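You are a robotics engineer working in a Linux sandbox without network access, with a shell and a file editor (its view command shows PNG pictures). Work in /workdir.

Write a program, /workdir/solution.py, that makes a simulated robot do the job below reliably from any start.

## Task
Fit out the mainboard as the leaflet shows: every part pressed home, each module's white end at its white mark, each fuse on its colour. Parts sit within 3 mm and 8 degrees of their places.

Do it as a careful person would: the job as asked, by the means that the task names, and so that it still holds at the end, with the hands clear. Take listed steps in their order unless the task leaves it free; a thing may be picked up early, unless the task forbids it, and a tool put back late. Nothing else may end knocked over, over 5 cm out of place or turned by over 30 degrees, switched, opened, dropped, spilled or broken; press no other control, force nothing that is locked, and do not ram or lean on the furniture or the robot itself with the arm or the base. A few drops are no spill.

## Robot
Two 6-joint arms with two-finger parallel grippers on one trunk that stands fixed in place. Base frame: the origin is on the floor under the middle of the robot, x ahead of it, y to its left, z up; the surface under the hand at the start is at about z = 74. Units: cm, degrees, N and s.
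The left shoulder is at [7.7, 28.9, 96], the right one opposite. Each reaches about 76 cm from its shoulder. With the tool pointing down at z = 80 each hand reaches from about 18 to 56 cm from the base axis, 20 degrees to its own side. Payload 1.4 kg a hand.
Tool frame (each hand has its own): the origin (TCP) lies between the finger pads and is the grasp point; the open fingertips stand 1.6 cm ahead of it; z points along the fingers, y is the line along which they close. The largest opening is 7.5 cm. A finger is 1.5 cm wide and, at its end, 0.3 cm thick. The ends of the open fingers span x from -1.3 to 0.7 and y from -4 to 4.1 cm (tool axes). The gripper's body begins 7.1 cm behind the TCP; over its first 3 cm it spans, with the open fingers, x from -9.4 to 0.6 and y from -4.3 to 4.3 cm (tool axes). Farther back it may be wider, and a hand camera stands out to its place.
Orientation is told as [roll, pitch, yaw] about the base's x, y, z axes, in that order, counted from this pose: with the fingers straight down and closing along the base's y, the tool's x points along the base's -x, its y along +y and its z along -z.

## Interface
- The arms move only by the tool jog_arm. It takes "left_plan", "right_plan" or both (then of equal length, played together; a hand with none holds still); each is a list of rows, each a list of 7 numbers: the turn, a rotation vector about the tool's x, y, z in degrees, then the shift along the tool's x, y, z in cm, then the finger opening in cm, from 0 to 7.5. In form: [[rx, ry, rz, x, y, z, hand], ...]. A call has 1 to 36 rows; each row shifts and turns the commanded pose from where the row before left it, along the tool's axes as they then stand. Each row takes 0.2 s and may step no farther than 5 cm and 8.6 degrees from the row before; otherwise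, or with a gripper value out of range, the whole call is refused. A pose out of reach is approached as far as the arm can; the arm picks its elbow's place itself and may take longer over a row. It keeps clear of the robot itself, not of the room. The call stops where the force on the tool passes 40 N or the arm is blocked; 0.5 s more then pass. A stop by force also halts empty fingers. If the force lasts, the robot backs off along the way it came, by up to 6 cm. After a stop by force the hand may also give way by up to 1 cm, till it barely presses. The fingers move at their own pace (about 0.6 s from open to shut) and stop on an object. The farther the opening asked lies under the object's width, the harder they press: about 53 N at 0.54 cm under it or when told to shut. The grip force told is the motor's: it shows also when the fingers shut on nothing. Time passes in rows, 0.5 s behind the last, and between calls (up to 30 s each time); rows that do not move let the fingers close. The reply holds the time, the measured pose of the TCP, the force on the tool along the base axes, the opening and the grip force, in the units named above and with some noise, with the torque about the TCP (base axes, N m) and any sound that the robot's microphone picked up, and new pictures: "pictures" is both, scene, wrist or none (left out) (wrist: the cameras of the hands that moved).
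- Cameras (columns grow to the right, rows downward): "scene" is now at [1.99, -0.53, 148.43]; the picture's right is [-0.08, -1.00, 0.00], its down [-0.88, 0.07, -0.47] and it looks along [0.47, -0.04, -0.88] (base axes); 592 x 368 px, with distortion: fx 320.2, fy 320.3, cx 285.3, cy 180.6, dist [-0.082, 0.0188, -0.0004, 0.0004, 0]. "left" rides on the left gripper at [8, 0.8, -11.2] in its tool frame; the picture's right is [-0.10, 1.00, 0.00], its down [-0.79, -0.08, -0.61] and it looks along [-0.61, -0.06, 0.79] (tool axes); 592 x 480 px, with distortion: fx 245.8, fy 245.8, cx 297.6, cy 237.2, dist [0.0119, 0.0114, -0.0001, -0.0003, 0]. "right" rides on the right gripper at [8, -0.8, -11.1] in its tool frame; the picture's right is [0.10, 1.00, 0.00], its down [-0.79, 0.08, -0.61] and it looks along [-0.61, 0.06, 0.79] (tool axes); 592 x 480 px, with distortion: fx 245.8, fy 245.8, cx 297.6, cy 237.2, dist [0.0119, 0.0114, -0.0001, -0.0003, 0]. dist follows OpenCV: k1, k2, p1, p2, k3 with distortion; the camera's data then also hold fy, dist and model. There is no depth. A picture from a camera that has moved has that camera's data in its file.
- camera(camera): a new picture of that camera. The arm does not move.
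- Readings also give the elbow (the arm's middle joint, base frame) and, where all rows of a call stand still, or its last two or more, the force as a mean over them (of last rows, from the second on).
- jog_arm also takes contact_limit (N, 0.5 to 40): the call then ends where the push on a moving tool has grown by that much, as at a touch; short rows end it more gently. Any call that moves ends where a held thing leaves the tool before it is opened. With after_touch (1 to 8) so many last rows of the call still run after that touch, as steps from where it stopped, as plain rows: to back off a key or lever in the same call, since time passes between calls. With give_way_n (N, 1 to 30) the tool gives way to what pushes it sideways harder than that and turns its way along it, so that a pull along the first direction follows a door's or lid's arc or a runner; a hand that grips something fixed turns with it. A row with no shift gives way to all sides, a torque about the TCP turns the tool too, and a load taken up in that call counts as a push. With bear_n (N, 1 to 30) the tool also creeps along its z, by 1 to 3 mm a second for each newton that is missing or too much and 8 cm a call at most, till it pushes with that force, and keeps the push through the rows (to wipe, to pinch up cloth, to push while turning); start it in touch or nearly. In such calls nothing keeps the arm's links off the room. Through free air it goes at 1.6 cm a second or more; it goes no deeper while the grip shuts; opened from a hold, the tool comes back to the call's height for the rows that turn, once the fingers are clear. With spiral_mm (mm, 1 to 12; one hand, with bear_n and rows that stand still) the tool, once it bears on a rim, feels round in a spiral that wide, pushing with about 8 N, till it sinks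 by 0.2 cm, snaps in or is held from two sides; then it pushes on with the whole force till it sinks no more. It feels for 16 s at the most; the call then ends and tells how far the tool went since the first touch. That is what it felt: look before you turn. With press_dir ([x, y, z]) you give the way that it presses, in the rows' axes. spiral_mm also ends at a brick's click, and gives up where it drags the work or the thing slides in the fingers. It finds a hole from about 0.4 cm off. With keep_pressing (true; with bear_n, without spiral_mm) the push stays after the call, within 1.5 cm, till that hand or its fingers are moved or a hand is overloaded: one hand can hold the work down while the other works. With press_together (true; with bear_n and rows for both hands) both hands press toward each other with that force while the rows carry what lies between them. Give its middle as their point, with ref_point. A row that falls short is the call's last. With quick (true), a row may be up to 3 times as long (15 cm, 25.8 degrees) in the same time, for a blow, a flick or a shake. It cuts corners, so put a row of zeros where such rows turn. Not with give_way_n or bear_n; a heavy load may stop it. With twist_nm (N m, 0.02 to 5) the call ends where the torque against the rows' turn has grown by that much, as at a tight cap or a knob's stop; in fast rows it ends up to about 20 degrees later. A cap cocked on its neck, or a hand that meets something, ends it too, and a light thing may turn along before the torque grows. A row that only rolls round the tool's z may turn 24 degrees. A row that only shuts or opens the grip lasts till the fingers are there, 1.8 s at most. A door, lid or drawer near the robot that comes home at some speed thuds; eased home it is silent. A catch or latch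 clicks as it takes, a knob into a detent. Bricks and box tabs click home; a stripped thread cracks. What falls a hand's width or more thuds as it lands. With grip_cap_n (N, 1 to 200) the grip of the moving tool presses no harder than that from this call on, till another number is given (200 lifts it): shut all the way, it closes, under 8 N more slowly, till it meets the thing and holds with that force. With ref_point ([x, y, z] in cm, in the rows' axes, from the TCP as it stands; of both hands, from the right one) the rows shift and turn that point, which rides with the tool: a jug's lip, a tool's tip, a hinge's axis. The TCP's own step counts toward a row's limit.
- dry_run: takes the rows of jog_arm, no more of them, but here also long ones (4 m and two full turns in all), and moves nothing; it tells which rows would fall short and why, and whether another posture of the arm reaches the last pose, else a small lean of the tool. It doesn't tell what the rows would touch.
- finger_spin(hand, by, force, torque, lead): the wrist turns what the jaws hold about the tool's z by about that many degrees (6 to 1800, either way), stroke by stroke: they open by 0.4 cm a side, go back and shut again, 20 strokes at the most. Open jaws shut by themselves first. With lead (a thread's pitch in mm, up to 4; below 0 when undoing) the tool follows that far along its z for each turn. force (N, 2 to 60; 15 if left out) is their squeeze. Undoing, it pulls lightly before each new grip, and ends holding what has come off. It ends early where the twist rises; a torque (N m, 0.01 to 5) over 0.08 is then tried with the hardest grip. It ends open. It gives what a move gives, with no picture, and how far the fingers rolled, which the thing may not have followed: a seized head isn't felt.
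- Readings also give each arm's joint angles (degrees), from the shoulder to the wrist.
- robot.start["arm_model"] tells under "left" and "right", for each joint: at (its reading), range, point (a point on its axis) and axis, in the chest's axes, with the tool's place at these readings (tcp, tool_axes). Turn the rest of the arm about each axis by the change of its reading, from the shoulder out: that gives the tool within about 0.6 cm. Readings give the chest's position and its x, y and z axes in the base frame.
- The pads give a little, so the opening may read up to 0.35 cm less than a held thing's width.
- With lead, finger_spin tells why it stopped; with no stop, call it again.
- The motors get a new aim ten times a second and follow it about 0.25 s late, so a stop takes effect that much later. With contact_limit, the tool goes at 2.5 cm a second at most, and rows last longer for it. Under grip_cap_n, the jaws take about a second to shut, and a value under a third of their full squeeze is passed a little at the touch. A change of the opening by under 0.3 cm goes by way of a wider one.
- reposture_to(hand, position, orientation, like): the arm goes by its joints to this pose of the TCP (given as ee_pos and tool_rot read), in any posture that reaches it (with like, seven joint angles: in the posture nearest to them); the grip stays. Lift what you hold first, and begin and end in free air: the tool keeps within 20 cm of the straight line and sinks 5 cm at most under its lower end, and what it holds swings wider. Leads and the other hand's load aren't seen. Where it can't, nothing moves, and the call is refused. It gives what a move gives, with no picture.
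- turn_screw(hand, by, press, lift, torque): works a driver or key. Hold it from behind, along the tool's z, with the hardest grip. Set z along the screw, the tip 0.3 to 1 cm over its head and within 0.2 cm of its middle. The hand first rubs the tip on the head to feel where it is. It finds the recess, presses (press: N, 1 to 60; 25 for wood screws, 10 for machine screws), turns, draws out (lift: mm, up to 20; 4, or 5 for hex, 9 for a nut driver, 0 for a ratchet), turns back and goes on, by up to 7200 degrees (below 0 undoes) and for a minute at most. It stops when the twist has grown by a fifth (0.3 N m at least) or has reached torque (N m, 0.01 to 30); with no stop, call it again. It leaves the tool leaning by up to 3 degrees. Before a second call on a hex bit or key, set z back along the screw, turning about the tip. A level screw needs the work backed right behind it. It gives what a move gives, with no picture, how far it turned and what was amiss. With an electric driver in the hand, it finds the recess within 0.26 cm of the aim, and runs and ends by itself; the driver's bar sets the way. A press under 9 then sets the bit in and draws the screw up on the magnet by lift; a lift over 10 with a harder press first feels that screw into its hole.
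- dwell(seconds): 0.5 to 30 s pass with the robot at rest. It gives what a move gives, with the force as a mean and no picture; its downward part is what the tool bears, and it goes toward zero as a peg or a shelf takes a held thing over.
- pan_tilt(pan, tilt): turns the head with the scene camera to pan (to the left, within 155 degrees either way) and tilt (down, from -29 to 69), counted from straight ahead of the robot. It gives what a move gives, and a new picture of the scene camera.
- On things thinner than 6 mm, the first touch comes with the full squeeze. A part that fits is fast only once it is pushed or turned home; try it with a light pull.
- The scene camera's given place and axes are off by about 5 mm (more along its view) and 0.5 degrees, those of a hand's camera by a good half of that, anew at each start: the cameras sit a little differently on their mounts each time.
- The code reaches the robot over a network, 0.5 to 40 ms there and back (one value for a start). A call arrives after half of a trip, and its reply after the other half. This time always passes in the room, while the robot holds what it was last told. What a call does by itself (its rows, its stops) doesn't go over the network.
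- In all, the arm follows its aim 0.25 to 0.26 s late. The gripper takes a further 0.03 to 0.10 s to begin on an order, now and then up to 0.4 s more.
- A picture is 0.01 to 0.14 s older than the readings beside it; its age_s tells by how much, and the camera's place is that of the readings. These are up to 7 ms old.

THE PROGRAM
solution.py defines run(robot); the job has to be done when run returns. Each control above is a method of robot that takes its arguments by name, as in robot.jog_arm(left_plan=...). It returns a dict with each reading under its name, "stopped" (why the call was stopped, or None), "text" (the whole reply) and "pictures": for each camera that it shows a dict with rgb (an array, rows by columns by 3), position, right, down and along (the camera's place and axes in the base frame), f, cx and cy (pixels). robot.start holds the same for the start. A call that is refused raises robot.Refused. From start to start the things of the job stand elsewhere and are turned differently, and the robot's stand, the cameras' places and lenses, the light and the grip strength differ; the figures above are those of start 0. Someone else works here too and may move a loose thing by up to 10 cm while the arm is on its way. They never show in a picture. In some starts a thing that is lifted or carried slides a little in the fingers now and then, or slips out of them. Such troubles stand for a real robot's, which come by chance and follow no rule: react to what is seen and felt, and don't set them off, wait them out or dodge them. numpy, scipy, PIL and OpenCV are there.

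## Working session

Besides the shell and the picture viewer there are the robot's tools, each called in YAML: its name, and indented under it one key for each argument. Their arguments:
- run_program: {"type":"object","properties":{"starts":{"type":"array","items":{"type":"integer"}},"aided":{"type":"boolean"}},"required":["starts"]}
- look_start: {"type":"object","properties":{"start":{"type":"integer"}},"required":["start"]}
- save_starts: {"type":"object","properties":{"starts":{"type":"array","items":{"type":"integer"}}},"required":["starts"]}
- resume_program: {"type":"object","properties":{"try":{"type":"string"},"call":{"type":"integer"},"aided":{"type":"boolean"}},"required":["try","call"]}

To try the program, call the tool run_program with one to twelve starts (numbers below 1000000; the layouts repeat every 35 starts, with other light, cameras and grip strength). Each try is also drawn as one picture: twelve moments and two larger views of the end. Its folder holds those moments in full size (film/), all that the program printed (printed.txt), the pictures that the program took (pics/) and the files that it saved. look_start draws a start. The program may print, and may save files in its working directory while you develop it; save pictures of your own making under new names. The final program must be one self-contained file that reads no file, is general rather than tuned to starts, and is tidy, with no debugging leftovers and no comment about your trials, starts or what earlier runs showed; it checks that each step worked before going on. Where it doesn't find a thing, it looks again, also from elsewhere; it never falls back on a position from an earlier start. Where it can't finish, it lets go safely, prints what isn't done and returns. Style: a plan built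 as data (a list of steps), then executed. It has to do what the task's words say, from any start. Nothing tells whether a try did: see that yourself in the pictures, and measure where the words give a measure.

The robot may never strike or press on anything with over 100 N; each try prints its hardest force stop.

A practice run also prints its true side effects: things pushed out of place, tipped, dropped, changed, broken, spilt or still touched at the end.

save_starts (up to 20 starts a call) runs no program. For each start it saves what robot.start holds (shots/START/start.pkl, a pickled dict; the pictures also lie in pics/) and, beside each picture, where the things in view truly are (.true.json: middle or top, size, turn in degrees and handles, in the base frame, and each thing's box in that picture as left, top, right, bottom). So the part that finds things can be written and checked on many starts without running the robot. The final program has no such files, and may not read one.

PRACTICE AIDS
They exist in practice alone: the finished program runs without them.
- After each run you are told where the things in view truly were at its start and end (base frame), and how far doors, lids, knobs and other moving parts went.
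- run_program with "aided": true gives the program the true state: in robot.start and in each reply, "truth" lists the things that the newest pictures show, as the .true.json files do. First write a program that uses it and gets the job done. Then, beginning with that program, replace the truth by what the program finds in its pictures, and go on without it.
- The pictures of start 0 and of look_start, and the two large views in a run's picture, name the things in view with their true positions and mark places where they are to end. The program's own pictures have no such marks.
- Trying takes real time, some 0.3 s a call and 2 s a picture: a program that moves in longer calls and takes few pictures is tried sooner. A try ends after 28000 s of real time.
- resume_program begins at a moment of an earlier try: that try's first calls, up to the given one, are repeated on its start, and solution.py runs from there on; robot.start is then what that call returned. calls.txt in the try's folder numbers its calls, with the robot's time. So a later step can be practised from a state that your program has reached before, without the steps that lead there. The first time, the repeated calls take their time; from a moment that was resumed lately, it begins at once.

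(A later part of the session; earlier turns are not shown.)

```bash
cd /workdir && cat src/s5_plan.py src/s6_bench.py
```

```text
# ------------------------------------------------------------------------------------- planning

class Ground:
    """How high things stand over the table, on a grid, for checking where the hand has room."""

    CORNER, CELL, CELLS = np.array([0.0, -62.0]), 0.1, (900, 1240)
    MARGINS = (0.1, 0.3, 0.6, 1.0, 1.6)

    def __init__(self, things, clutter=None):
        heights = np.full(self.CELLS, -1000, "f4")
        for corners in sorted((c for shape, pose in things for c in carry(pose, shape.corners)), key=lambda c: c[:, 2].max()):
            cv2.fillConvexPoly(heights, cv2.convexHull(self.cells(corners)[:, ::-1].copy()), float(corners[:, 2].max()))
        if clutter is not None:
            heights = np.maximum(heights, cv2.resize(clutter, self.CELLS[::-1], interpolation=cv2.INTER_NEAREST))
        self.tops, layers = heights, []
        for step in range(1, round(self.MARGINS[-1] / self.CELL) + 1):
            heights = cv2.dilate(heights, cv2.getStructuringElement((cv2.MORPH_RECT, cv2.MORPH_CROSS)[step % 2], (3, 3)))
            layers += [heights + margin for margin in self.MARGINS if round(margin / self.CELL) == step]
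        self.layers = np.array(layers)

    def cells(self, points):
        return np.clip((points[..., :2] - self.CORNER) / self.CELL + 0.5, 0, np.array(self.CELLS) - 1).astype("i4")

    def close_to(self, spot):
        """Whether anything stands within the widest margin of a spot."""
        return self.layers[-1][tuple(self.cells(spot))] > TABLE

    def floor(self, points):
        """The height over each point at which the hand can pass freely."""
        least = np.where(points[..., 0] < SHELF_EDGE + 2.8, SHELF_Z[1] + 2.2, TABLE + 3.5)
        return np.maximum(self.layers[-1][tuple(np.moveaxis(self.cells(points), -1, 0))], least)

    def level(self, spot):
        """The middling height of the surface around a spot."""
        row, column = self.cells(spot)
        return max(TABLE, float(np.median(self.tops[max(row - 8, 0):row + 9, max(column - 8, 0):column + 9])))

    def clearance(self, points, inset):
        """For each set of points, how far it is from resting on the table or, so many cells inside its edge, on a thing."""
        tops = cv2.erode(self.tops, np.ones((2 * inset + 1,) * 2))[tuple(np.moveaxis(self.cells(points), -1, 0))]
        return (points[..., 2] - np.maximum(tops, TABLE)).min(-1)

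    def room(self, points):
        """For each set of points, how many of the margins all of them keep."""
        rows, columns = np.moveaxis(self.cells(points), -1, 0)
        return sum((points[..., 2] > layer[rows, columns]).all(-1).astype(int) for layer in self.layers)


def pointing(yaw, tilt, roll=0):
    """The tool's orientation; a tilt below zero lowers the camera and sends the fingers away from it."""
    return turn(Z * yaw) @ turn(Y * tilt) @ turn(X * roll) @ TOOL_DOWN


@lru_cache(200)
def hand_points(*gaps):
    """Points on the hand, with the fingers at each of some openings."""
    shapes = [HAND, *[fingers(gap, pitch=0.45) for gap in gaps]]
    return np.vstack([points for shape in shapes for points in (shape.edge_points, shape.points)])


def above(tool, height):
    """A tool pose raised by some height and drawn out from under the shelf."""
    points = carry(shifted(tool, Z * height), hand_points(4))
    return shifted(tool, Z * height + X * max(0, SHELF_EDGE + 4 - points[points[:, 2] < SHELF_Z[1] + 3, 0].min(initial=99)))


def awkwardness(tools, gaps, arms, ground):
    """For each arm and each of a stack of tool poses: how awkward it is; infinite where it can't be."""
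    costs, ease = np.full((len(arms), len(tools)), np.inf), np.array([arm.ease(tools) for arm in arms])
    reached = ease.max(0) > 0
    tools, ease = tools[reached], ease[:, reached]
    points = carry_all(tools, hand_points(*gaps))
    shelf = np.hypot((points[..., 0] - SHELF_EDGE).clip(0), points[..., 2] - points[..., 2].clip(*SHELF_Z)).min(1)
    crowding = np.array([np.inf, 3, 1, 0.4, 0.1, 0])[ground.room(points)] + np.where(shelf > 1.3, 3 * (3.3 - shelf).clip(0), np.inf)
    crowding += 3 * (TABLE + 1 - carry_all(tools, HAND.points)[..., 2].min(1)).clip(0)
    lean = np.degrees(np.arccos(np.clip(-tools[:, 2, 2], -1, 1)))
    cost = crowding + (lean / 45) ** 2 + 6 * abs(tools[:, 2, 1]) + 1.5 * np.exp(-np.maximum(ease, 0) / 4)
    costs[:, reached] = np.where(ease > 0, cost, np.inf)
    return costs


def natural(tools):
    """Whether the fingers close about level and come from above."""
    tilt = np.degrees(np.arctan2(tools[..., 2, 0], -tools[..., 2, 2]))
    return (abs(tools[..., 2, 1]) < 0.42) & (tilt > -49.5) & (tilt < 43.5)


class Holds:
    """All the ways to take a kind of part: across its x or its y, from every side in steps of 6 degrees."""

    def __init__(self, kind):
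        self.kind, tools, self.axes = kind, [], []
        for yaw, tilt in itertools.product((0, 90, 180, 270), range(-180, 180, 6)):
            tool, axis = frame(kind.grip, pointing(yaw, tilt)) @ frame(-Z), 1 - yaw // 90 % 2
            for rest in RESTS[kind]:
                if natural(rest @ tool):
                    short = (kind.lowest[axis] if upright(rest) else 0.02) - carry(rest @ tool, FINGERTIPS)[:, 2].min()
                    tool = shifted(tool, rest[2, :3] * (short if upright(rest) else max(short, 0)))
            if kind in FUSES.values() and abs(tilt) < 50:
                tool = shifted(tool, Z * max(0, kind.lowest[axis] - carry(tool, FINGERTIPS)[:, 2].min()))
            tools.append(tool)
            self.axes.append(axis)
        self.tools, self.axes = np.array(tools), np.array(self.axes)
        # A part that is let go a little tipped falls into place; the hand then stands as for a neighbouring hold.
        self.tipped = {steps: np.roll(np.arange(len(tools)).reshape(4, -1), steps, 1).ravel() for steps in (0, -2, 2)}
        self.risks = 2.0 * (self.axes == 0) * (kind is DRIVER)  # a driver's heat sink offers little to hold end on

    def costs(self, poses, arms, ground, *gaps):
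        """How awkward each hold is for each arm at each pose of the part; each of `gaps` has an opening for x and one for y."""
        tools = np.asarray(poses)[:, None] @ self.tools
        costs = np.full((len(poses), len(arms), len(self.tools)), np.inf)
        for axis, its_gaps in enumerate(zip(*gaps)):
            where = np.nonzero(natural(tools) & (self.axes == axis))
            costs[where[0], :, where[1]] = awkwardness(tools[where], np.round(its_gaps, 1), arms, ground).T
        return costs + self.risks

    def like(self, hold):
        """From 0 to 1: how nearly each hold comes from the same side as a given one."""
        return np.exp((self.tools[:, :3, :3] * self.tools[hold, :3, :3]).sum((1, 2)) * 8 - 24)


def lying_fuse(part):
    return part.kind in FUSES.values() and abs(part.levelled[2, 1]) > 0.9


@dataclass(frozen=True)
class Style:
    """A way to come at a part.  Only a plain one gives a grip that is good for more than moving it elsewhere."""
    play: float  # how far each open finger stands off it
    skew: float  # how far the hand is turned about the vertical
    lift: float  # how much higher it is taken

    @property
    def plain(self):
        return not (self.skew or self.lift)

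    @property
    def cost(self):
        return 10 * (0.8 - self.play) ** 1.8 + 2 * (not self.plain) + abs(self.skew) / 11 + 5 * self.lift

    def aim(self, part):
        """The pose for which the hold is taken; a lying fuse is best held by the middle of its body."""
        pose = part.levelled @ frame(-Z * 0.35 * (lying_fuse(part) and not self.plain))
        pivot = carry(pose, part.kind.grip)
        return frame(pivot + Z * self.lift, turn(Z * self.skew)) @ frame(-pivot) @ pose

    def openings(self, part):
        points = carry(inverse(self.aim(part)) @ part.levelled, part.kind.shape.points) - part.kind.grip
        return 2 * self.play + (2 * abs(points[:, :2]).max(0) if self.skew else np.array(part.kind.widths))

    def costs(self, part, arms, ground):
        """How awkward each hold is for each arm, with the fingers open and shut."""
        return HOLDS[part.kind].costs([self.aim(part)], arms, ground, self.openings(part), part.kind.widths)[0] + self.cost


@dataclass
class Move:
    part: Part
    cost: float
    arm: Arm
    hold: int
    style: Style
    stop: np.ndarray  # where to set the part down for another grip; None if it goes straight in
    seat: np.ndarray

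    @property
    def tool(self):
        return self.style.aim(self.part) @ HOLDS[self.part.kind].tools[self.hold]

    @property
    def axis(self):
        return HOLDS[self.part.kind].axes[self.hold]

    @property
    def opening(self):
        return self.style.openings(self.part)[self.axis]


HOLDS = {kind: Holds(kind) for kind in KINDS}
STYLES = sorted(itertools.starmap(Style, itertools.product((0.8, 0.5, 0.28), range(-45, 46, 15), (0, 0.2, 0.55, 0.9))),
                key=lambda style: style.cost)
RELEASE_PLAY, REGRIP_COST, DEAD_END_COST = 0.35, 2.5, 40


def stopovers(rests, spots):
    return np.reshape([frame((*spot, TABLE), turn(Z * yaw)) @ rest for spot in spots for yaw in range(0, 360, 20) for rest in rests], (-1, 4, 4))


def plan_move(part, seat, arms, ground, spots, penalties):
    """The next move of a part toward its seat, or None; `penalties` adds to the cost of each arm and hold."""
    kind, holds, seats = part.kind, HOLDS[part.kind], lookalikes(part.kind, seat)
    widths, styles, takes = np.array(kind.widths), [], []
    for style in STYLES:
        if takes and style.cost > np.min(takes) + 2:
            break
        if style.lift < 0.3 or lying_fuse(part):
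            styles.append(style)
            takes.append(style.costs(part, arms, ground) + penalties)
    takes = np.array(takes)
    plug_in = holds.costs([shifted(pose, Z * 0.3) for pose in seats], arms, ground, widths + 2 * RELEASE_PLAY)
    if kind in FUSES.values():
        plug_in += 6.0 * (holds.tools[:, 2, 0] < -0.5)
    elif kind not in (SCREEN, PROCESSOR):
        plug_in += 1.0 * (holds.axes == 0)
    finish, doubt = plug_in.min(0), 5 * (not upright(part.pose) and ground.close_to(part.middle))
    direct = takes + finish + np.reshape([doubt if style.plain else np.inf for style in styles], (-1, 1, 1))
    by_stop = np.full_like(direct, np.inf)
    if spots and direct.min() > takes.min() + finish.min() + REGRIP_COST:
        alike = max(RESTS[kind], key=lambda rest: rest[2, :3] @ part.pose[2, :3])
        stops = stopovers([alike] if upright(alike) or lying_fuse(part) else RESTS[kind], spots)
        handle = holds.costs(stops, arms, ground, widths + 2 * STYLES[0].play, widths) + penalties
        release = np.array([handle[..., others] + 2 * abs(tip) for tip, others in holds.tipped.items()])
        for _ in range(4):
            onward = release + (handle + finish).min((1, 2), initial=DEAD_END_COST)[:, None, None] + REGRIP_COST
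            finish = np.minimum(finish, onward.min((0, 1)))
        by_stop = takes + onward.min((0, 1))
    costs = np.minimum(direct, by_stop)
    style, side, hold = best = np.unravel_index(costs.argmin(), costs.shape)
    if np.isinf(costs[best]):
        return None
    stop = None
    if by_stop[best] < direct[best]:
        tip, place = np.unravel_index(onward[..., side, hold].argmin(), onward.shape[:2])
        stop = stops[place] @ holds.tools[list(holds.tipped.values())[tip][hold]] @ inverse(holds.tools[hold])
    return Move(part, costs[best], arms[side], hold, styles[style], stop, seats[plug_in[:, side, hold].argmin()])


# ---------------------------------------------------------------------------------------- bench

def columns(places, heights):
    """The points at some heights over each of some places on the table."""
    return np.insert(places, 2, TABLE, -1)[..., None, :] + np.outer(heights, Z)


def cell(spot):
    """The index of the place nearest to a spot."""
    return tuple(((spot[:2] - Ground.CORNER) // 0.5).clip(0, np.array(Bench.PLACES.shape[:2]) - 1).astype(int))


class Bench:
    """What is known of the table and the things on it, and how to move over it."""

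    LEVELS, WALL, SLOPE = np.array([0, 0.8, 1.6, 2.4, 3.2, 4.5, 6]), 28.0, 1.6
    PLACES = Ground.CORNER + 0.5 * (np.moveaxis(np.indices((180, 248)), 0, -1) + 0.5)

    def __init__(self, robot):
        self.robot, self.arms = robot, [Arm(robot, "left"), Arm(robot, "right")]
        self.board, self.rack, self.loose, self.seated = None, None, [], []
        self.extent = self.inland = np.zeros(self.PLACES.shape[:2], bool)  # the places that may be, and surely are, on the table
        self.clutter = np.zeros(self.PLACES.shape[:2], "f4")  # how high other things stand on them
        self.busy, self.eyes = None, [np.zeros(3)]

    def fitted(self, board):
        return [(BOARD, board), *[(shape, board @ seat) for shape, seat in self.seated]]

    def things(self, but=None):
        board = [] if self.board is None else self.fitted(self.board)
        return [*board, *self.stand(), *[part.thing for part in self.loose if part is not but]]

    def supports(self):
        """What a part may lie on or lean on."""
        return Ground([*self.fitted(self.board), *self.stand()])

    def ground(self, but=None):
        return Ground(self.things(but), np.where(self.clutter > 0, TABLE + self.clutter, -1000).astype("f4"))

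    def way(self, arm, pose, points):
        """The poses by which a hand, with some points on it, gets to a pose over whatever lies between."""
        ground, direct, routes = self.ground(), np.array(arm.route(pose)), []
        bow = np.sin(np.linspace(0, np.pi, len(direct))).clip(0) ** 0.5
        for detour in (0, -7, 7, -14):
            route = np.array([shifted(step, X * detour * share) for step, share in zip(direct, bow)])
            swept = carry_all(route, points)
            lifts = (ground.floor(swept) + 0.5 - swept[..., 2]).max(1).clip(0)
            route[:, 2, 3] += maximum_filter1d(lifts, 7)
            routes.append((lifts.max() + 0.8 * abs(detour) + max(0, -4 - arm.ease(route).min()), route))
        route = min(routes, key=lambda option: option[0])[1]
        P('  travel', [round(r[0], 1) for r in routes], len(route)) if routes[0][0] > 9 else 0  #D
        return [*route[:-1:2], route[-1], pose]

    def travel(self, arm, pose, grip=None, near=1.2):
        """Take a hand near to a pose, after parking the other."""
        if self.busy not in (None, arm):
            self.park(self.busy)
        self.busy = arm
        points = np.vstack([hand_points(round(arm.opening, 1)), *([carry(grip.held, grip.kind.shape.points)] if grip else [])])
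        arm.rebase()
        for _ in range(3):
            arm.follow(arm.lead(self.way(arm, pose, points), 3 if grip else 4.8), rest=1)
            arm.rebase()
            miss = twist_between(arm.tool, pose)
            if within(miss, near, 3 * near):
                return
            P('  missed', miss)  #D
        raise Stopped(f"the {arm.side} hand fell short")
< truncated lines 296-305 >
...tion=cv2.INTER_AREA) < -999)
        room, spots = cv2.distanceTransform(free.astype("u1"), cv2.DIST_L2, 5) * 0.5, []
        merit = np.where(room > 3.2, np.minimum(room, 6) - 0.1 * norm(self.PLACES - [36, self.board[1, 3] / 2]), -np.inf)
        while len(spots) < count and merit.max() > -np.inf:
            spots.append(self.PLACES[np.unravel_index(merit.argmax(), merit.shape)])
            merit[norm(self.PLACES - spots[-1]) < 5] = -np.inf
        return spots

    def park(self, arm):
        self.busy = arm
        self.travel(arm, frame((23, 0, TABLE + 25) + 47 * arm.outward, pointing(30 * arm.outward[1], 0)), near=5)
        self.busy = None

    def outlooks(self, arm, points):
        """Safe poses for a hand to look from, and how well, from 0 to 1, each one shows each point."""
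        grid = itertools.product(range(20, 64, 6), range(-12, 40, 7), (11, 18), range(-75, 76, 30), (15, 0, -15, -30), (-15, 0, 15))
        poses = np.array([frame((x, 0, TABLE + z) + y * arm.outward, pointing(*angles)) for x, y, z, *angles in grid])
        poses = poses[arm.ease(poses) > 5]
        hands = carry_all(poses, np.vstack([HAND.points, fingers(WIDEST).points]))
        poses = poses[(hands[..., 2] > self.ground().floor(hands) + 1.5).all(1)]
        local = (points - poses[:, None, :3, 3]) @ poses[:, :3, :3]
        return poses, arm.field.sees(local, 20) * plainness(points - carry_all(poses, arm.mount[None, :3, 3]))

    def set_up(self):
        """Find the board from above, then calibrate both arms on it; give the pictures taken."""
        for arm in self.arms:
            arm.find_fingers([self.robot.start["pictures"][arm.side]])
            self.park(arm)
        for pan, tilt in ((0, 58), (15, 50), (-15, 50), (0, 67)):
            picture = self.robot.pan_tilt(pan=pan, tilt=tilt)["pictures"]["scene"]
            overview = View(picture, camera_pose(picture))
            found = locate_board(overview, frame((48, 0, TABLE)), 18, range(-12, 13, 6))
            P('overview', found.share, found.count, found.pose[:3, 3], turn_of(found.pose))  #D
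            if found.share > 0.6:
                break
        else:
            raise Trouble("the board is not to be seen")
        self.board = rough = frame((*found.pose[:2, 3], TABLE), turn(Z * turn_of(found.pose)[2]))
        self.find_table(overview)
        sightings, shots = [], []
        for arm in self.arms:
            poses, merits = self.outlooks(arm, carry(self.board, [(x, y, DECK) for x in (-6, 0, 6) for y in (-9, 0, 9)]))
            poses = poses[((merits > 0).sum(1) >= 7) & (merits.sum(1) > 2.2)]
            postures = arm.angles(poses) * [2, 2, 2, 1, 1, 0.4]
            chosen, pictures = [norm(postures - postures.mean(0)).argmin()], []
            while len(chosen) < 7:
                chosen.append(norm(postures[:, None] - postures[chosen]).min(1).argmax())
            P('calibration views', len(poses))  #D
            for pose in poses[chosen]:
                self.glide(arm, pose)
                pictures.append(arm.picture())
                shots.append((arm, arm.read, pictures[-1]))
                view = arm.view(pictures[-1], arm.read)
                found = locate_board(view, self.board, 4)
                P(arm.side, found.share, found.count, twist_between(self.board, found.pose))  #D
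                if found.share > 0.6 and found.count > 150:
                    sightings.append((arm, arm.read, inverse(view.pose) @ found.pose))
                    self.board = calibrate(self.arms, rough, sightings)
            arm.find_fingers(pictures)
        self.board = calibrate(self.arms, rough, sightings)
        overview.pose = self.board @ inverse(rough) @ overview.pose
        P('calibrated', self.board[:3, 3], turn_of(self.board), *[arm.errors[:7] for arm in self.arms])  #D
        self.find_table(overview)
        return [arm.view(picture, read) for arm, read, picture in shots]

    def find_table(self, view):
        """Mark the places on the table, and wall off those where the leaflet, leaning back, hides its far edge."""
        bare = view.shows_table(columns(self.PLACES, np.arange(0, 60, 2)), [(BOARD, self.board)])
        _, labels, stats, _ = cv2.connectedComponentsWithStats(bare[..., 0].astype("u1"))
        largest = (labels == 1 + stats[1:, cv2.CC_STAT_AREA].argmax()).astype("u1")
        table = cv2.fillConvexPoly(0 * largest, cv2.convexHull(cv2.findNonZero(largest)), 1)
        walled = (~bare.any(-1) & (self.PLACES[..., 0] > self.board[0, 3] + 8)).astype("u1")
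        walled = cv2.morphologyEx(walled, cv2.MORPH_OPEN, np.ones((5, 15)))
        behind = maximum_filter1d(0.5 * walled.cumsum(0), 17, axis=1)
        self.clutter = (walled * np.minimum(1 + self.SLOPE * behind, self.WALL)).astype("f4")
        self.extent = cv2.dilate(table, np.ones((13, 13))) > cv2.dilate(walled, np.ones((5, 5)))
        self.inland = cv2.erode(table, np.ones((5, 5))) > 0
        self.chart([view], self.extent)

    def chart(self, views, region):
        """Set how high unknown things stand: up to where the bare table shows through the air above them."""
        region = region & self.inland
        points = columns(self.PLACES[region], self.LEVELS)
        seen, clear = np.zeros((2, *points.shape[:2]))
        for view in views:
            steep = unit(points - view.eye)[..., 2] < -0.5
            seen += steep & view.sees(points)
            clear += steep & view.shows_table(points, self.things())
        empty = (clear >= np.maximum(1, 0.3 * seen)) | (self.LEVELS == self.LEVELS[-1])
        self.clutter[region] = np.where(seen[:, 0] > 0, self.LEVELS[empty.argmax(1)], self.clutter[region])

    def scan(self, points, enough):
        """Views, from new places if possible, that between them show points about `enough` well."""
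        options = [(arm, *self.outlooks(arm, points)) for arm in self.arms]
        shown, chosen = np.zeros(len(points)), []
        while len(chosen) < 12:
            gains = [(np.minimum(shown + merits, enough) - shown).sum(1) * (1 if arm is self.busy else 0.9)
                     * (0.6 + 0.08 * norm(carry_all(poses, arm.mount[None, :3, 3]) - self.eyes).min(1).clip(0, 5))
                     for arm, poses, merits in options]
            side = np.argmax([gain.max() for gain in gains])
            arm, poses, merits = options[side]
            best = gains[side].argmax()
            if gains[side][best] < 0.015 * enough * len(points):
                break
            chosen.append((arm, poses[best]))
            shown = np.minimum(shown + merits[best], enough)
            self.eyes.append(carry(poses[best], arm.mount[:3, 3]))
        P('scan', len(chosen), 'cover', np.percentile(shown / enough, [1, 5, 20, 50]))  #D
        views = []
        for arm, pose in sorted(chosen, key=lambda choice: (choice[0] is not self.busy, choice[0].side, choice[1][0, 3])):
            self.glide(arm, pose)
            views.append(arm.look())
        return views

    def survey(self, centre, radius, kinds, awry=True, views=()):
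        """Find anew what lies within a radius of a point."""
        region = self.extent & (norm(self.PLACES - centre[:2]) < radius)
        stride, enough = (5, 0.8) if radius > 15 else (3, 2.4)
        views = [*views, *self.scan(columns(self.PLACES[::stride, ::stride][region[::stride, ::stride]], [1])[:, 0], enough)]
        self.loose = [part for part in self.loose if part.kind not in kinds or not region[cell(part.middle)]]
        dump('survey', (views, [], self.board, self.extent, self.clutter, [(a.errors, a.mount, a.given_mount) for a in self.arms], centre, radius, [(s, p) for s, p in self.seated], self.rack, [(p.kind.name, p.pose) for p in self.loose]))  #D
        self.find_rack(views, region)
        self.find_parts(views, region, kinds, awry)
        self.chart(views, region)

    def find_rack(self, views, region):
        """Fit the fuse stand to the best of the white patches of about its size."""
        found = []
        for view in views:
            for _, spot, area in view.blobs([("white",)], self.fitted(self.board), TABLE + 0.5):
                if 14 < area < 55 and region[cell(spot)] and view.merit(spot) > 0.25:
                    pose, patch = frame((*spot[:2], TABLE)), Patch(view, spot + (CUBE - 0.5) * [11, 11, 1], 1.5, cells=80)
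                    tries = [patch.slide(RACK, spun(pose, RACK, angle), {PAINT["black"]: 4}) for angle in range(0, 180, 6)]
                    rack = fit(RACK, max(tries, key=lambda m: m[0])[1], [view], (), [0.6, 0.6, 0.15, 0.5, 0.5, 5], (5, 3, 2, 2))
                    found.append((rack.share * min(1, rack.count / 120) * patch.agreement(RACK, rack.pose, "white"), rack.pose))
        P('racks', np.array([q for q, _ in found]), [pose[:2, 3].round(1).tolist() for q, pose in found if q > .4][:3]); LAST['racks'] = found  #D
        best, pose = max(found, key=lambda rack: rack[0], default=(0, None))
        self.rack = pose if best > 0.4 else self.rack

    def strays(self, view, things):
        """The hue, place and merit of each patch in a view that may be a part other than some known things."""
        patches = [(hue, spot, view.merit(spot) * min(area, 1.5)) for hue, spot, area in view.blobs(HUES, things, TABLE + 1)
                   if 0.3 < area < 10 and self.extent[cell(spot)] and view.merit(spot) > 0.3]
        rings = np.reshape([spot for _, spot, _ in patches], (-1, 1, 3)) + [3 * turn(Z * angle)[0] for angle in range(0, 360, 20)]
        in_the_open = view.shows_table(rings, things).sum(1) > 0.4 * view.sees(rings).sum(1)
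        return list(itertools.compress(patches, in_the_open))

    def find_parts(self, views, region, kinds, awry):
        """Add the parts of some kinds that lie in a region; with `awry` also toppled ones and those on the board."""
        seeds, tried = [], []
        for view in views:
            board = view.mask([carry(self.board, BOARD.points)], 0)
            seeds += [(view, hue, spot, merit) for hue, spot, merit in self.strays(view, self.things_in(view) if awry else self.things())
                      if region[cell(spot)] and (awry or not view.read_off(board, view.project(spot)[0]))]
        supports = self.supports()
        for view, hue, spot, _ in sorted(seeds, key=lambda seed: -seed[3]):
            pixel = view.project(spot)[0]
            known = [part for part in self.loose if part.kind.hue in hue
                     and cv2.pointPolygonTest(view.outline(around(*part.thing, 0.3)), pixel, False) > 0]
            if known or sum(its_hue is hue and norm(spot - its_spot) < 2 for its_hue, its_spot in tried) >= 2:
                continue
            tried.append((hue, spot))
            middle = view.on_level(pixel, supports.level(spot) + 0.7)
            witnesses = sorted((other for other in views if other is not view and other.merit(middle) > 0.2),
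                               key=lambda other: -other.merit(middle + 2.4 * (CUBE - 0.5)).mean())[:3]
            part, sights = None, [view, *witnesses]
            for leaning in (False, True)[:1 + supports.close_to(spot)]:
                guesses = [(kind, pose) for kind in kinds if kind.hue in hue for pose in attitudes(kind, awry, leaning)]
                if guesses and not (part and part.quality > 0.82):
                    part = likelier(part, identify(sights, middle - 0.7 * Z, guesses, self.things(), leaning))
            P('seed', spot[:2], len(guesses), len(witnesses), part and (part.kind.name, part.middle, round(part.quality, 2))); LAST.setdefault('found', []).append((view, part, self.things()))  #D
            taken = [other.middle for other in self.loose] + [carry(pose, shape.middle) for shape, pose in self.fitted(self.board)[1:]]
            if part and part.quality > 0.62 and all(norm(part.middle - middle) > 1.2 for middle in taken):
                part.awry = awry or part.kind in FUSES.values()
                if not self.on_board(part) or min(presence(sight, part, self.things_in(sight)) for sight in sights[:2]) > 0.2:
                    self.loose.append(self.settle(part, view))

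    def settle(self, part, view):
        """Move a part along the line of sight, which tells least about it, until it rests on what is under it."""
        ray = unit(part.middle - view.eye)
        if part.pose[2, 2] > 0.9 and self.on_board(part):
            return part
        if part.pose[2, 2] > 0.9 and part.kind in FUSES.values() and self.rack is not None:
            for seat in (self.rack @ frame((0, y, RACK_SEAT)) for y in RACK_Y):
                if norm(np.cross(carry(seat, part.kind.shape.middle) - part.middle, ray)) < 0.8:
                    part.pose = seat
                    return part
        steps, supports = np.linspace(-1.5, 1.5, 61), self.supports()
        gaps = supports.clearance(carry(part.pose, part.kind.shape.edge_points) + steps[:, None, None] * ray, 2)
        part.pose = shifted(part.pose, ray * steps[(abs(gaps) + 0.1 * abs(steps)).argmin()])
        part.floor = min(supports.level(carry(part.pose, part.kind.grip)), foot(*part.thing) + 0.2)
        return part

    def on_board(self, part):
        return (abs(carry(inverse(self.board), part.middle)[:2]) < BOARD.high[1] * np.array([0.7, 1])).all()

    def stand(self):
        return [] if self.rack is None else [(RACK, self.rack)]

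    def see_rack(self, view, spot):
        """Bring the rack's pose up to date if it is close to a spot; tell whether nothing says that it has gone."""
        if self.rack is None or not Ground(self.stand()).close_to(spot):
            return True
        others = [*self.fitted(self.board), *[part.thing for part in self.loose]]
        slid = Patch(view, carry(self.rack, RACK.points), 1.2, others, 80).slide(RACK, self.rack, {PAINT["black"]: 4})[1]
        fits = [fit(RACK, pose, [view], others, [0.4, 0.4, 0.15, 0.5, 0.5, 3], (7, 5, 3, 2, 2)) for pose in (self.rack, slid)]
        found = max(fits, key=lambda option: option.count)
        P('  rack', found.share, found.count, twist_between(self.rack, found.pose), in_sight(view, RACK, self.rack, others))  #D
        if found.share > 0.45:
            self.rack = found.pose
        return found.share > 0.45 or in_sight(view, RACK, self.rack, others) < 0.3

    def things_in(self, view):
        """The known things, with the board where a view has it."""
        return [*self.fitted(self.see_board(view, self.board)), *self.stand(), *[part.thing for part in self.loose]]

    def see_board(self, view, guess, others=()):
        """The board's pose as a view has it."""
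        others = [*self.fitted(guess)[1:], *others]
        found = fit(BOARD, guess, [view], others, [0.6, 0.6, 0.6, 1, 1, 1], (10, 7, 5, 3, 2, 2))
        if found.share < 0.55 and found.count > 40:
            found = max(found, locate_board(view, guess, 1.8, others=others), key=lambda option: option.share)
        P('  board', found.share, found.count, twist_between(guess, found.pose))  #D
        return found.pose
```

```bash
cd /workdir && cat src/s4_arm.py
```

```text
# ----------------------------------------------------------------------------------------- arms

JOINTS = [0, 1, 3, 4, 5, 6]
SQUARE = np.array([0, 0, 90, 90, 90, 0.0])  # the posture in which every joint lies along a base axis
WIDEST = 7.5


class Trouble(Exception):
    """Something did not go as planned."""


class Stopped(Trouble):
    """A move ended early."""


class Linkage:
    """An arm's geometry: a turret, three joints in one upright plane, and two more at the wrist."""

    def __init__(self, model, chest):
        self.at, self.limits = np.array(model["at"])[JOINTS], np.array(model["range"])[JOINTS]
        self.points = carry(chest, np.array(model["point"])[JOINTS])
        self.axes = unit(np.array(model["axis"])[JOINTS]) @ chest[:3, :3].T
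        self.end = chest @ frame(model["tcp"], squared_up(np.array(model["tool_axes"]).T))
        (self.points, self.axes, self.end), self.at = self.chain(SQUARE), SQUARE
        self.wrist = np.r_[self.points[5, :2], self.points[4, 2]]

    def chain(self, angles):
        """Each joint's point and axis, and the tool's pose."""
        pose, points, axes = np.eye(4), [], []
        for point, axis, change in zip(self.points, self.axes, angles - self.at):
            points.append(carry(pose, point))
            axes.append(pose[:3, :3] @ axis)
            pose = pose @ frame(point, turn(axis * change)) @ frame(-point)
        return np.array(points), np.array(axes), pose @ self.end

    def inside(self, angles, margin):
        return angles.clip(self.limits[:, 0] + margin, self.limits[:, 1] - margin)

    def solve(self, poses):
        """The joint angles for one tool pose or a stack of them; the arm is stretched for one too far."""
        def flat(vector):
            return vector[0] + 1j * vector[2]

        rotation = poses[..., :3, :3] @ self.end[:3, :3].T
        out = poses[..., :3, 3] + rotation @ (self.wrist - self.end[:3, 3]) - self.points[0]
        heading = np.arctan2(out[..., 1], out[..., 0])
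        cos, sin = np.cos(heading), np.sin(heading)
        pitch = np.arctan2(cos * rotation[..., 0, 2] + sin * rotation[..., 1, 2], rotation[..., 2, 2])
        side = cos[..., None] * rotation[..., 1, :] - sin[..., None] * rotation[..., 0, :]
        roll, spin = -np.arcsin(np.clip(side[..., 2], -1, 1)), np.arctan2(side[..., 0], side[..., 1])
        upper, fore = flat(self.points[2] - self.points[1]), flat(self.points[3] - self.points[2])
        span = (norm(out[..., :2]) + 1j * out[..., 2] + flat(self.points[0] - self.points[1])
                + flat(self.points[3] - self.wrist) * np.exp(-1j * pitch))
        fold = (abs(span) ** 2 - abs(upper) ** 2 - abs(fore) ** 2) / (2 * abs(upper * fore))
        elbow = np.angle(fore / upper) + np.arccos(np.clip(fold, -1, 1))
        shoulder = np.angle((upper + fore * np.exp(-1j * elbow)) / span)
        signs = np.sign((self.axes * [Z, Y, Y, Y, X, Z]).sum(1))
        return SQUARE + signs * np.degrees(np.stack([heading, shoulder, elbow, pitch - shoulder - elbow, roll, spin], -1))


def camera_pose(picture):
    return frame(picture["position"], squared_up(np.array([picture["right"], picture["down"], picture["along"]]).T))


def between(a, b, shift, angle):
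    """Evenly spaced poses from just after a up to b, at most `shift` cm and `angle` degrees apart."""
    twist = twist_between(a, b)
    count = int(max(norm(twist[:3]) / shift, norm(twist[3:]) / angle)) + 1
    return [displaced(a, twist * k / count) for k in range(1, count + 1)]


class Arm:
    """One arm.  Poses given to it and told by it are true ones: its readings are corrected by `errors`.

    `aim` is the pose that the robot was last told to hold, `slack_aim` the same without any push,
    and `lag` how far the tool trails its aim in free air.
    """

    # Six joint offsets, the wrist's sag per 10 cm of overhang, and a twist between flange and fingers.
    USUAL_ERRORS = np.array([0, 0, 0, 0, 0, 0, 0.7, 0, 0, 0, 0, 0, 0])
    ERROR_SPREAD = np.array([3, 3, 3, 3, 3, 3, 0.3, 0.1, 0.1, 0.1, 0.3, 0.3, 0.3])
    STIFFNESS = np.array([80, 80, 80, 12, 12, 12.0])  # of the joints, in N m a radian
    MOST_WOUND = 13.5  # how far the aim may lie from the tool before the robot takes the arm for blocked
    STRAIGHTEST = 27   # the least elbow angle; nearer to full stretch the hand strays from its readings

    def __init__(self, robot, side):
        self.robot, self.side, start = robot, side, robot.start
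        self.linkage = Linkage(start["arm_model"][side], frame(start["chest position"], np.array(start["chest axes"]).T))
        self.errors, self.opening, self.outward = self.USUAL_ERRORS, WIDEST, Y * (1 if side == "left" else -1)
        self.note(start, halted=True)
        self.mount = self.given_mount = inverse(self.read) @ camera_pose(start["pictures"][side])

    def note(self, reply, halted=False):
        """Take in the readings; a robot that has `halted` aims at where the tool is."""
        self.reply = reply
        rotation = Rotation.from_euler("xyz", reply[f"{self.side}_tool_rot"], degrees=True).as_matrix()
        self.read, self.gap = frame(reply[f"{self.side}_ee_pos"], rotation @ TOOL_DOWN), reply[f"{self.side}_finger_gap"]
        self.lift = reply[f"{self.side}_ft_force"][2]  #D
        if halted:
            self.aim, self.slack_aim, self.lag = self.read, self.read, np.zeros(6)

    @property
    def tool(self):
        return self.corrected(self.read, self.errors)

    def corrected(self, read, errors):
        """The true pose of the tool for a pose as it is read."""
        angles = self.linkage.solve(read)
        points, axes, ideal = self.linkage.chain(angles)
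        overhang = np.cross(carry(ideal, (-3, 0, -9)) - points[3], -Z) @ axes[3] / 10
        true = self.linkage.chain(angles + errors[:6] + np.eye(6)[3] * errors[6] * overhang)[2]
        return true @ inverse(ideal) @ read @ nudge(errors[7:])

    def angles(self, poses):
        """The joint readings, near enough, at true poses."""
        return self.linkage.solve(poses) - self.errors[:6]

    def aim_for(self, pose):
        """The aim that brings the tool to a true pose."""
        read = self.linkage.chain(self.angles(pose))[2]
        for _ in range(2):
            read = pose @ inverse(self.corrected(read, self.errors)) @ read
        return displaced(read, self.lag)

    def within_reach(self, aim):
        """An aim drawn in from full stretch and, about the TCP, turned back from the joints' limits."""
        wrist = carry(aim @ inverse(self.linkage.end), self.linkage.wrist)
        while self.linkage.solve(aim)[2] < self.STRAIGHTEST:
            aim = shifted(aim, 0.1 * unit(self.linkage.points[1] - wrist))
        for _ in range(6):
            angles = self.linkage.solve(aim)
            if (angles != self.linkage.inside(angles, 2)).any():
                aim = frame(aim[:3, 3], self.linkage.chain(self.linkage.inside(angles, 3))[2][:3, :3])
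        return aim

    def ease(self, poses):
        """About how many degrees the arm keeps from its joints' limits, full stretch and the trunk."""
        angles, limits = self.angles(poses), self.linkage.limits
        room = np.minimum(angles - limits[:, 0], limits[:, 1] - angles).min(-1)
        rear = (poses @ np.array([[9, -4.4, -4.4], [0, 0, 0], [-12, -17, -24], [1, 1, 1]]))[..., :2, :]
        trunk = np.hypot(rear[..., 0, :], np.maximum(abs(rear[..., 1, :]) - 30, 0)).min(-1)
        return np.minimum.reduce([room - 6, (angles[..., 2] - self.STRAIGHTEST - 7) / 3, (trunk - 10) * 3])

    def follow(self, path, rest=0):
        """Lead the aim through some poses, then hold it for `rest` rows."""
        aims = [self.aim]
        for pose in path:
            aims += between(aims[-1], self.within_reach(pose), 4.9, 8.4)
        steps = [inverse(a) @ b for a, b in zip(aims, aims[1:])] + [np.eye(4)] * rest
        rows = [[*map(float, turn_of(step)), *map(float, step[:3, 3]), float(self.opening)] for step in steps]
        for first in range(0, len(rows), 36):
            reply = self.robot.jog_arm(**{f"{self.side}_plan": rows[first:first + 36]}, pictures="none")
            self.note(reply, halted=bool(reply["stopped"]))
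            if reply["stopped"]:
                raise Stopped(reply["stopped"])
            if "out of reach" in reply["text"]:
                self.halt()
                raise Stopped(f"the {self.side} hand cannot reach that far")
        self.aim = aims[-1]

    def halt(self):
        """Make the robot drop its aim and hold the tool where it is."""
        reply, side = self.reply, self.side
        with suppress(self.robot.Refused):
            reply = self.robot.reposture_to(hand=side, position=reply[f"{side}_ee_pos"], orientation=reply[f"{side}_tool_rot"],
                                            like=reply[f"{side}_joint angles"])
        P('  halt', twist_between(self.read, self.aim))  #D
        self.note(reply, halted=True)

    def rebase(self):
        """In free air: count further moves from where the tool has got to, which makes up for its lag."""
        self.lag = twist_between(self.read, self.slack_aim)
        if not within(self.lag, 3.5, 9):
            self.halt()

    def lead(self, poses, pace):
        """The path that takes off any push and then joins true poses by straight lines, `pace` cm a row."""
        path = [] if within(twist_between(self.aim, self.slack_aim), 0.01, 0.05) else between(self.aim, self.slack_aim, 3, 7)
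        for pose in poses:
            path += between(self.slack_aim, aim := self.within_reach(self.aim_for(pose)), pace, 8)
            self.slack_aim = aim
        return path

    def move(self, *poses, pace=1.5):
        self.follow(self.lead(poses, pace), rest=1)
        if poses and not within(twist_between(poses[-1], self.tool), 2.2, 7):
            self.halt()
            raise Stopped(f"the {self.side} hand fell short")

    def wound(self, point, force, most):
        """The aim, `most` cm off at the most, that winds the soft joints up so that a point of the blocked tool pushes with a force."""
        angles = self.linkage.solve(self.slack_aim)
        points, axes, tool = self.linkage.chain(angles)
        levers = np.cross(axes, carry(tool, point) - points)
        bends = levers @ force / 100 / self.STIFFNESS
        bends /= max(1, norm(bends @ levers) / most)
        return self.linkage.chain(self.linkage.inside(angles + np.degrees(bends), 2.5))[2] @ inverse(tool) @ self.slack_aim

    def press(self, pose, point, forces, rise=0.0, stir=(0, 0, 0), most=MOST_WOUND):
        """Come down on a pose from `rise` cm above and push a point of the tool down with each force in turn.

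        Meanwhile the aim is stirred: by so many cm along x and y, and degrees about z.
        """
        path = []
        if rise:
            path = self.lead([shifted(pose, Z * rise)], 2)
            path += between(self.slack_aim, self.aim_for(pose), 0.4, 8)
        self.slack_aim = self.within_reach(self.aim_for(pose))
        for k, force in enumerate(forces):
            phase, fade = k * np.pi / 3, min(1, (len(forces) - 1 - k) / 3)
            x, y, angle = fade * np.array(stir) * [np.cos(phase), np.sin(phase), np.sin(1.5 * phase)]
            aim = self.wound(point, -Z * force, most)
            centre = frame(carry(aim, point))
            path.append(centre @ frame((x, y, 0), turn(Z * angle)) @ inverse(centre) @ aim)
        self.follow(path, rest=1)

    def push(self, pose, point):
        """Bear down hard with a tool that is in touch; the robot may end that early, having pushed all it will."""
        with suppress(Stopped):
            self.press(pose, point, [10, 15, 20, 24])

    def set_opening(self, opening):
        self.opening = float(np.clip(opening, 0, WIDEST))
        self.follow([], rest=1)

    def route(self, pose):
        """The true poses by which evenly turning joints would take the tool to a pose."""
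        first, last = self.angles(self.tool), self.angles(pose)
        shares = np.linspace(0, 1, int(abs(last - first).max() / 3) + 2)
        return [self.linkage.chain(first + share * (last - first) + self.errors[:6])[2] for share in shares]

    def picture(self):
        """A picture taken with the hand at rest."""
        if self.linkage.solve(self.read)[2] < self.STRAIGHTEST + 15:
            self.note(self.robot.dwell(seconds=1.5))
        for _ in range(4):
            picture, before = self.robot.camera(camera=self.side)["pictures"][self.side], self.read
            self.read = camera_pose(picture) @ inverse(self.given_mount)
            if within(twist_between(before, self.read), 0.15, 0.6):
                break
            P('  still moving', twist_between(before, self.read))  #D
        return picture

    def look(self):
        return self.view(self.picture(), self.read)

    def view(self, picture, read):
        tool = self.corrected(read, self.errors)
        view = View(picture, tool @ self.mount, [(fingers(self.gap), tool), (PALM, tool)])
        view.hide_shelf()
        return view

    def find_fingers(self, pictures):
        """Correct the camera's place on the hand by where it sees the wide open fingers."""
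        shape = fingers(WIDEST)
        near_tips = shape.edge_points[:, 2] > -4
        shape.edge_points, shape.edge_ways = shape.edge_points[near_tips], shape.edge_ways[near_tips]
        views = [View(picture, self.mount) for picture in pictures]
        starts = [frame(depth * unit(self.mount[:3, 3]) + side * Y) for depth in (-0.7, 0, 0.7) for side in (-0.25, 0, 0.25)]
        fits = [fit(shape, start, views, slack=[0.4, 0.4, 0.4, 0.15, 0.15, 0.15], searches=(7, 5, 3, 2, 2)) for start in starts]
        found = max(fits, key=lambda option: option.share)
        P('fingers', self.side, found.share, found.pose[:3, 3]); LAST['fingers'] = found.share  #D
        self.mount = inverse(found.pose) @ self.mount
        self.field = View(pictures[0], self.mount, [(fingers(WIDEST), np.eye(4)), (PALM, np.eye(4))])


def calibrate(arms, rough, sightings):
    """Fit the arms' errors, and the board's pose from a rough one, to a list of sightings of the board.

    A sighting holds the arm, its reading and the board's pose in its camera's frame.
    """
    count = len(Arm.USUAL_ERRORS)

    def board_pose(values):
        return frame(values[:3], turn(Z * values[3]))

    def misfit(values):
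        errors = dict(zip(arms, values[4:].reshape(-1, count)))
        terms = [(values[:4] - guess[:4]) / [1, 1, 0.2, 0.6]]
        terms += [(errors[arm] - Arm.USUAL_ERRORS) / Arm.ERROR_SPREAD for arm in arms]
        for arm, read, seen in sightings:
            board = arm.corrected(read, errors[arm]) @ arm.mount @ seen
            terms.append(twist_between(board, board_pose(values)) / ([0.12] * 3 + [0.25] * 3))
        return np.concatenate(terms)

    guess = np.r_[rough[:3, 3], turn_of(rough)[2], np.concatenate([arm.errors for arm in arms])]
    values = least_squares(misfit, guess, loss="soft_l1", ftol=1e-5).x
    for arm, errors in zip(arms, values[4:].reshape(-1, count)):
        arm.errors = errors
    return board_pose(values)
```

```bash
cd /workdir && grep -v seed runs/034_start36/out.txt | grep -E '=====|!!!!!|landing|look |hover|held|left behind|set down' | cut -c1-220 | head -70; grep -n -i 'reach' runs/034_start36/log.txt | cut -c1-400 | head
```

```text
[49] ===== yellow fuse right axis 0 tilt -44.79 [22.16  3.66 74.27] 0.70 (0.8, 0, 0.9) cost 22.56 stop [ 36.08 -14.23]
[53] hover 0.49 0.49 [-0.12  0.38  0.06  0.45 -0.11 -1.04] [(0.49, [83.0, -31.0, -32.0]), (0.49, [87.0, 10.0, 11.0]), (0.48, [61.0, -75.0, -80.0]), (0.46, [83.0, 30.0, 32.0])]
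[53] !!!!! yellow fuse the yellow fuse is no longer where it was
[61] ===== yellow fuse left axis 0 tilt -45.21 [22.07  4.01 74.58] 0.91 (0.5, -45, 0.9) cost 30.46 stop [32.25  7.71]
[64] hover 0.54 0.66 [  1.37  -1.51  -0.29  19.3   18.06 -78.42] [(0.66, [77.0, -48.0, -51.0]), (0.63, [68.0, -66.0, -69.0]), (0.58, [87.0, -0.0, -1.0])]
[64] ===== yellow fuse right axis 0 tilt 15.21 [22.74  3.5  74.54] 0.91 (0.8, 15, 0.9) cost 17.14 stop [25.25 -2.29]
[67] hover 0.27 0.73 [-1.85  0.86 -0.24 -0.07 -0.12 78.7 ] [(0.73, [86.0, 11.0, 12.0])]
[67] ===== yellow fuse left axis 0 tilt 27.21 [22.    3.87 74.26] 0.91 (0.8, -45, 0.9) cost 25.56 stop [42.58 21.23]
[70] hover 0.83 0.83 [ 0.03 -0.62 -0.13  0.29  0.22  4.7 ] [(0.83, [86.0, 15.0, 16.0])]
[70] ===== yellow fuse left axis 0 tilt 32.79 [22.1   3.27 74.63] 0.91 (0.8, 0, 0.9) cost 23.16 stop [29.75  8.21]
[73] !!!!! yellow fuse the left hand fell short
[83] ===== yellow fuse right axis 0 tilt 15.21 [22.13  3.44 74.33] 0.76 (0.8, -45, 0.9) cost 24.25 stop [25.25 -2.29]
[86] hover 0.60 0.60 [-0.3   0.52  0.06  0.04 -0.   -1.66] [(0.57, [86.0, 11.0, 12.0]), (0.55, [86.0, -17.0, -18.0])]
[93] ===== yellow fuse right axis 0 tilt 26.79 [22.21  3.78 74.27] 0.80 (0.28, 15, 0.9) cost 22.97 stop [ 57.58 -25.85]
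[96] hover 0.67 0.67 [-0.    0.32  0.02  0.01 -0.05 -6.34] [(0.68, [86.0, 9.0, 10.0])]
[96] ===== yellow fuse left axis 0 tilt 27.21 [22.11  4.08 74.29] 0.80 (0.8, -45, 0.9) cost 24.39 stop [42.58 21.23]
[99] hover 0.76 0.76 [-0.13 -0.81 -0.04 -0.19  0.02  6.37] [(0.77, [86.0, 13.0, 14.0])]
[99] ===== yellow fuse right axis 0 tilt 15.21 [22.08  3.3  74.26] 0.80 (0.8, -45, 0.9) cost 26.56 stop [25.25 -2.29]
[102] hover 0.70 0.70 [-0.09  0.45  0.08  0.05 -0.09 -3.02] [(0.69, [86.0, 11.0, 12.0])]
[104] look [0.57 0.57] [-0.22  0.12  0.38  0.16 -0.24  0.33] tips over foot 0.94 F -0.20 off [ 0.57 -0.3   0.05 -0.61 -0.08 -0.2 ]
[106] look [0.65 0.65] [ 0.03 -0.05  0.19  0.44 -0.19  0.29] tips over foot 0.55 F -0.10 off [-0.16 -0.11 -0.35 -0.51 -0.03 -0.26]
[106]   landing [-0.01  0.9 ] 0.56 [ -7.17 -12.61   0.  ]
[108] look [0.69 0.69] [-0.04  0.17 -0.11 -0.06 -0.32  1.26] tips over foot 0.59 F 4.40 off [ -0.49   0.53  -0.36  -5.74 -12.2   -1.76]
[108]   landing [-0.08  0.9 ] 0.46 [ -7.48 -13.87   0.  ]
[108]   landing [-0.08  0.9 ] 0.46 [ -7.48 -13.87   0.  ]
[109]   landing [-0.08  0.9 ] 0.46 [ -7.48 -13.87   0.  ]
[111] look [0.71 0.71] [ 0.07 -0.01 -0.05  0.55 -0.41  1.29] tips over foot 0.76 F 3.90 off [ -0.53   0.35  -0.22  -7.01 -13.67  -1.48]
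[111]   landing [-0.   0.9] 0.40 [ -6.57 -12.86   0.  ]
[111]   landing [-0.   0.9] 0.40 [ -6.57 -12.86   0.  ]
[112]   landing [-0.   0.9] 0.40 [ -6.57 -12.86   0.  ]
[114] look [0.68 0.68] [ 0.11 -0.06 -0.05  0.59 -0.26 -0.22] tips over foot 0.76 F 5.10 off [ -0.45   0.32  -0.22  -6.16 -12.56   0.08]
[114]   landing [-0.06  0.9 ] 0.35 [ -7.06 -13.69   0.  ]
[117] !!!!! yellow fuse the yellow fuse is not in the hand
[128] ===== yellow fuse left axis 0 tilt -45.21 [22.16  4.   74.24] 0.71 (0.8, -45, 0.55) cost 27.61 stop [32.25  7.71]
[131] hover 0.63 0.63 [-0.7  -0.71 -0.16  0.98 -0.16  8.71] [(0.62, [87.0, 13.0, 15.0]), (0.51, [83.0, -32.0, -33.0])]
[131] ===== yellow fuse right axis 0 tilt 32.79 [21.84  3.56 74.27] 0.71 (0.28, 15, 0.9) cost 23.52 stop [ 57.58 -27.65]
[134] hover 0.73 0.73 [  0.15   0.57   0.02  -0.09  -0.14 -10.7 ] [(0.73, [87.0, 5.0, 6.0])]
[134] ===== yellow fuse right axis 0 tilt 26.79 [21.81  4.09 74.29] 0.71 (0.28, 30, 0.9) cost 24.24 stop [ 57.58 -25.85]
[136] hover 0.73 0.73 [-0.06  0.06  0.03  0.02 -0.16  1.79] [(0.73, [87.0, 6.0, 7.0])]
[138] look [0.75 0.75] [-0.09  0.02  0.41  0.32  0.3   0.27] tips over foot 0.87 F 1.90 off [ 0.24  0.07 -0.04  0.15 -0.18 -0.09]
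[140] look [0.76 0.76] [-0.03  0.    0.23  0.22  0.42  0.63] tips over foot 0.63 F -0.30 off [ 0.13  0.03 -0.28  0.18 -0.2  -0.69]
[140]   landing [0.9  0.17] 0.63 [  9.64 -11.63  -0.  ]
[142] look [0.79 0.78] [ 0.03 -0.02 -0.49 -0.85  0.06  3.44] tips over foot 0.38 F 4.00 off [ -0.7   -0.56  -0.56   8.88 -10.84  -3.45]
[142]   landing [0.9  0.32] 0.15 [ 8.15 -8.71 -0.  ]
[142]   landing [0.9  0.32] 0.15 [ 8.15 -8.71 -0.  ]
[143]   landing [0.9  0.32] 0.15 [ 8.15 -8.71 -0.  ]
[145] look [0.7 0.7] [ 0.03 -0.09  0.24 -0.76  0.24  0.52] tips over foot 0.43 F 5.10 off [ 0.12 -0.06 -0.5   8.7  -9.14 -0.26]
[145]   landing [0.9  0.31] 0.40 [ 8.5  -8.92 -0.  ]
[145]   landing [0.9  0.31] 0.40 [ 8.5  -8.92 -0.  ]
[146]   landing [0.9  0.31] 0.40 [ 8.5  -8.92 -0.  ]
[148] look [0.82 0.82] [-0.19  0.04  0.21 -1.25  0.33  0.83] tips over foot -0.11 F 2.80 off [ 0.08 -0.47 -1.04  8.05 -9.4  -0.93]
[148]   landing [0.9  0.24] 0.63 [ 9.57 -9.76 -0.  ]
[148]   landing [0.9  0.24] 0.63 [ 9.57 -9.76 -0.  ]
[149]   landing [0.9  0.24] 0.63 [ 9.57 -9.76 -0.  ]
[151] look [0.73 0.73] [ 0.06  0.03 -0.21 -0.4   0.44  0.13] tips over foot 0.12 F 3.30 off [-0.45 -0.77 -0.82  8.25 -9.79  0.22]
[151]   landing [0.9  0.24] 0.43 [ 9.66 -9.81 -0.  ]
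[154] !!!!! yellow fuse the yellow fuse is not in the hand
[165] ===== yellow fuse left axis 0 tilt 27.21 [21.8   3.93 74.24] 0.82 (0.8, -45, 0.9) cost 24.98 stop [42.58 21.23]
[168] hover 0.74 0.74 [-0.15 -0.6  -0.04  0.17 -0.07 -1.77] [(0.72, [87.0, 6.0, 7.0])]
[170] look [0.68 0.71] [-0.01 -0.08  0.2  -0.2   0.14  0.44] tips over foot 0.84 F 0.90 off [-0.03  0.17 -0.06  0.01  0.35 -0.16]
[170]   landing [0.9 0.9] 0.20 [-0. -0.  0.]
[172] look [0.77 0.77] [-0.02  0.03  0.02 -0.39  0.02  1.18] tips over foot -0.22 F 6.40 off [-0.09 -0.04 -1.13  0.07 -0.09 -1.4 ]
[172]   landing [0.84 0.9 ] 0.23 [-0.57 -0.8   0.  ]
[177] !!!!! yellow fuse the yellow fuse is not in the hand
[188] ===== yellow fuse left axis 0 tilt 2.79 [21.01  4.72 74.26] 0.76 (0.8, 45, 0.9) cost 23.70 stop [25.25 -2.29]
[190] hover 0.77 0.77 [-0.04 -0.15 -0.11  0.08  0.09 -7.13] [(0.76, [86.0, 12.0, 12.0]), (0.75, [86.0, 14.0, 14.0])]
[192] look [] [0. 0. 0. 0. 0. 0.] tips over foot 1.34 F 0.60 off [-0.03 -0.11  0.43  0.13 -0.21  0.66]
[192]   landing [0.9  0.28] 0.00 [ 8.79 -4.53 -0.  ]
[194] !!!!! yellow fuse the left hand cannot reach that far
[205] ===== yellow fuse right axis 0 tilt 2.79 [20.93  4.76 74.28] 0.86 (0.8, 45, 0.9) cost 24.71 stop [ 35.87 -14.48]
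```

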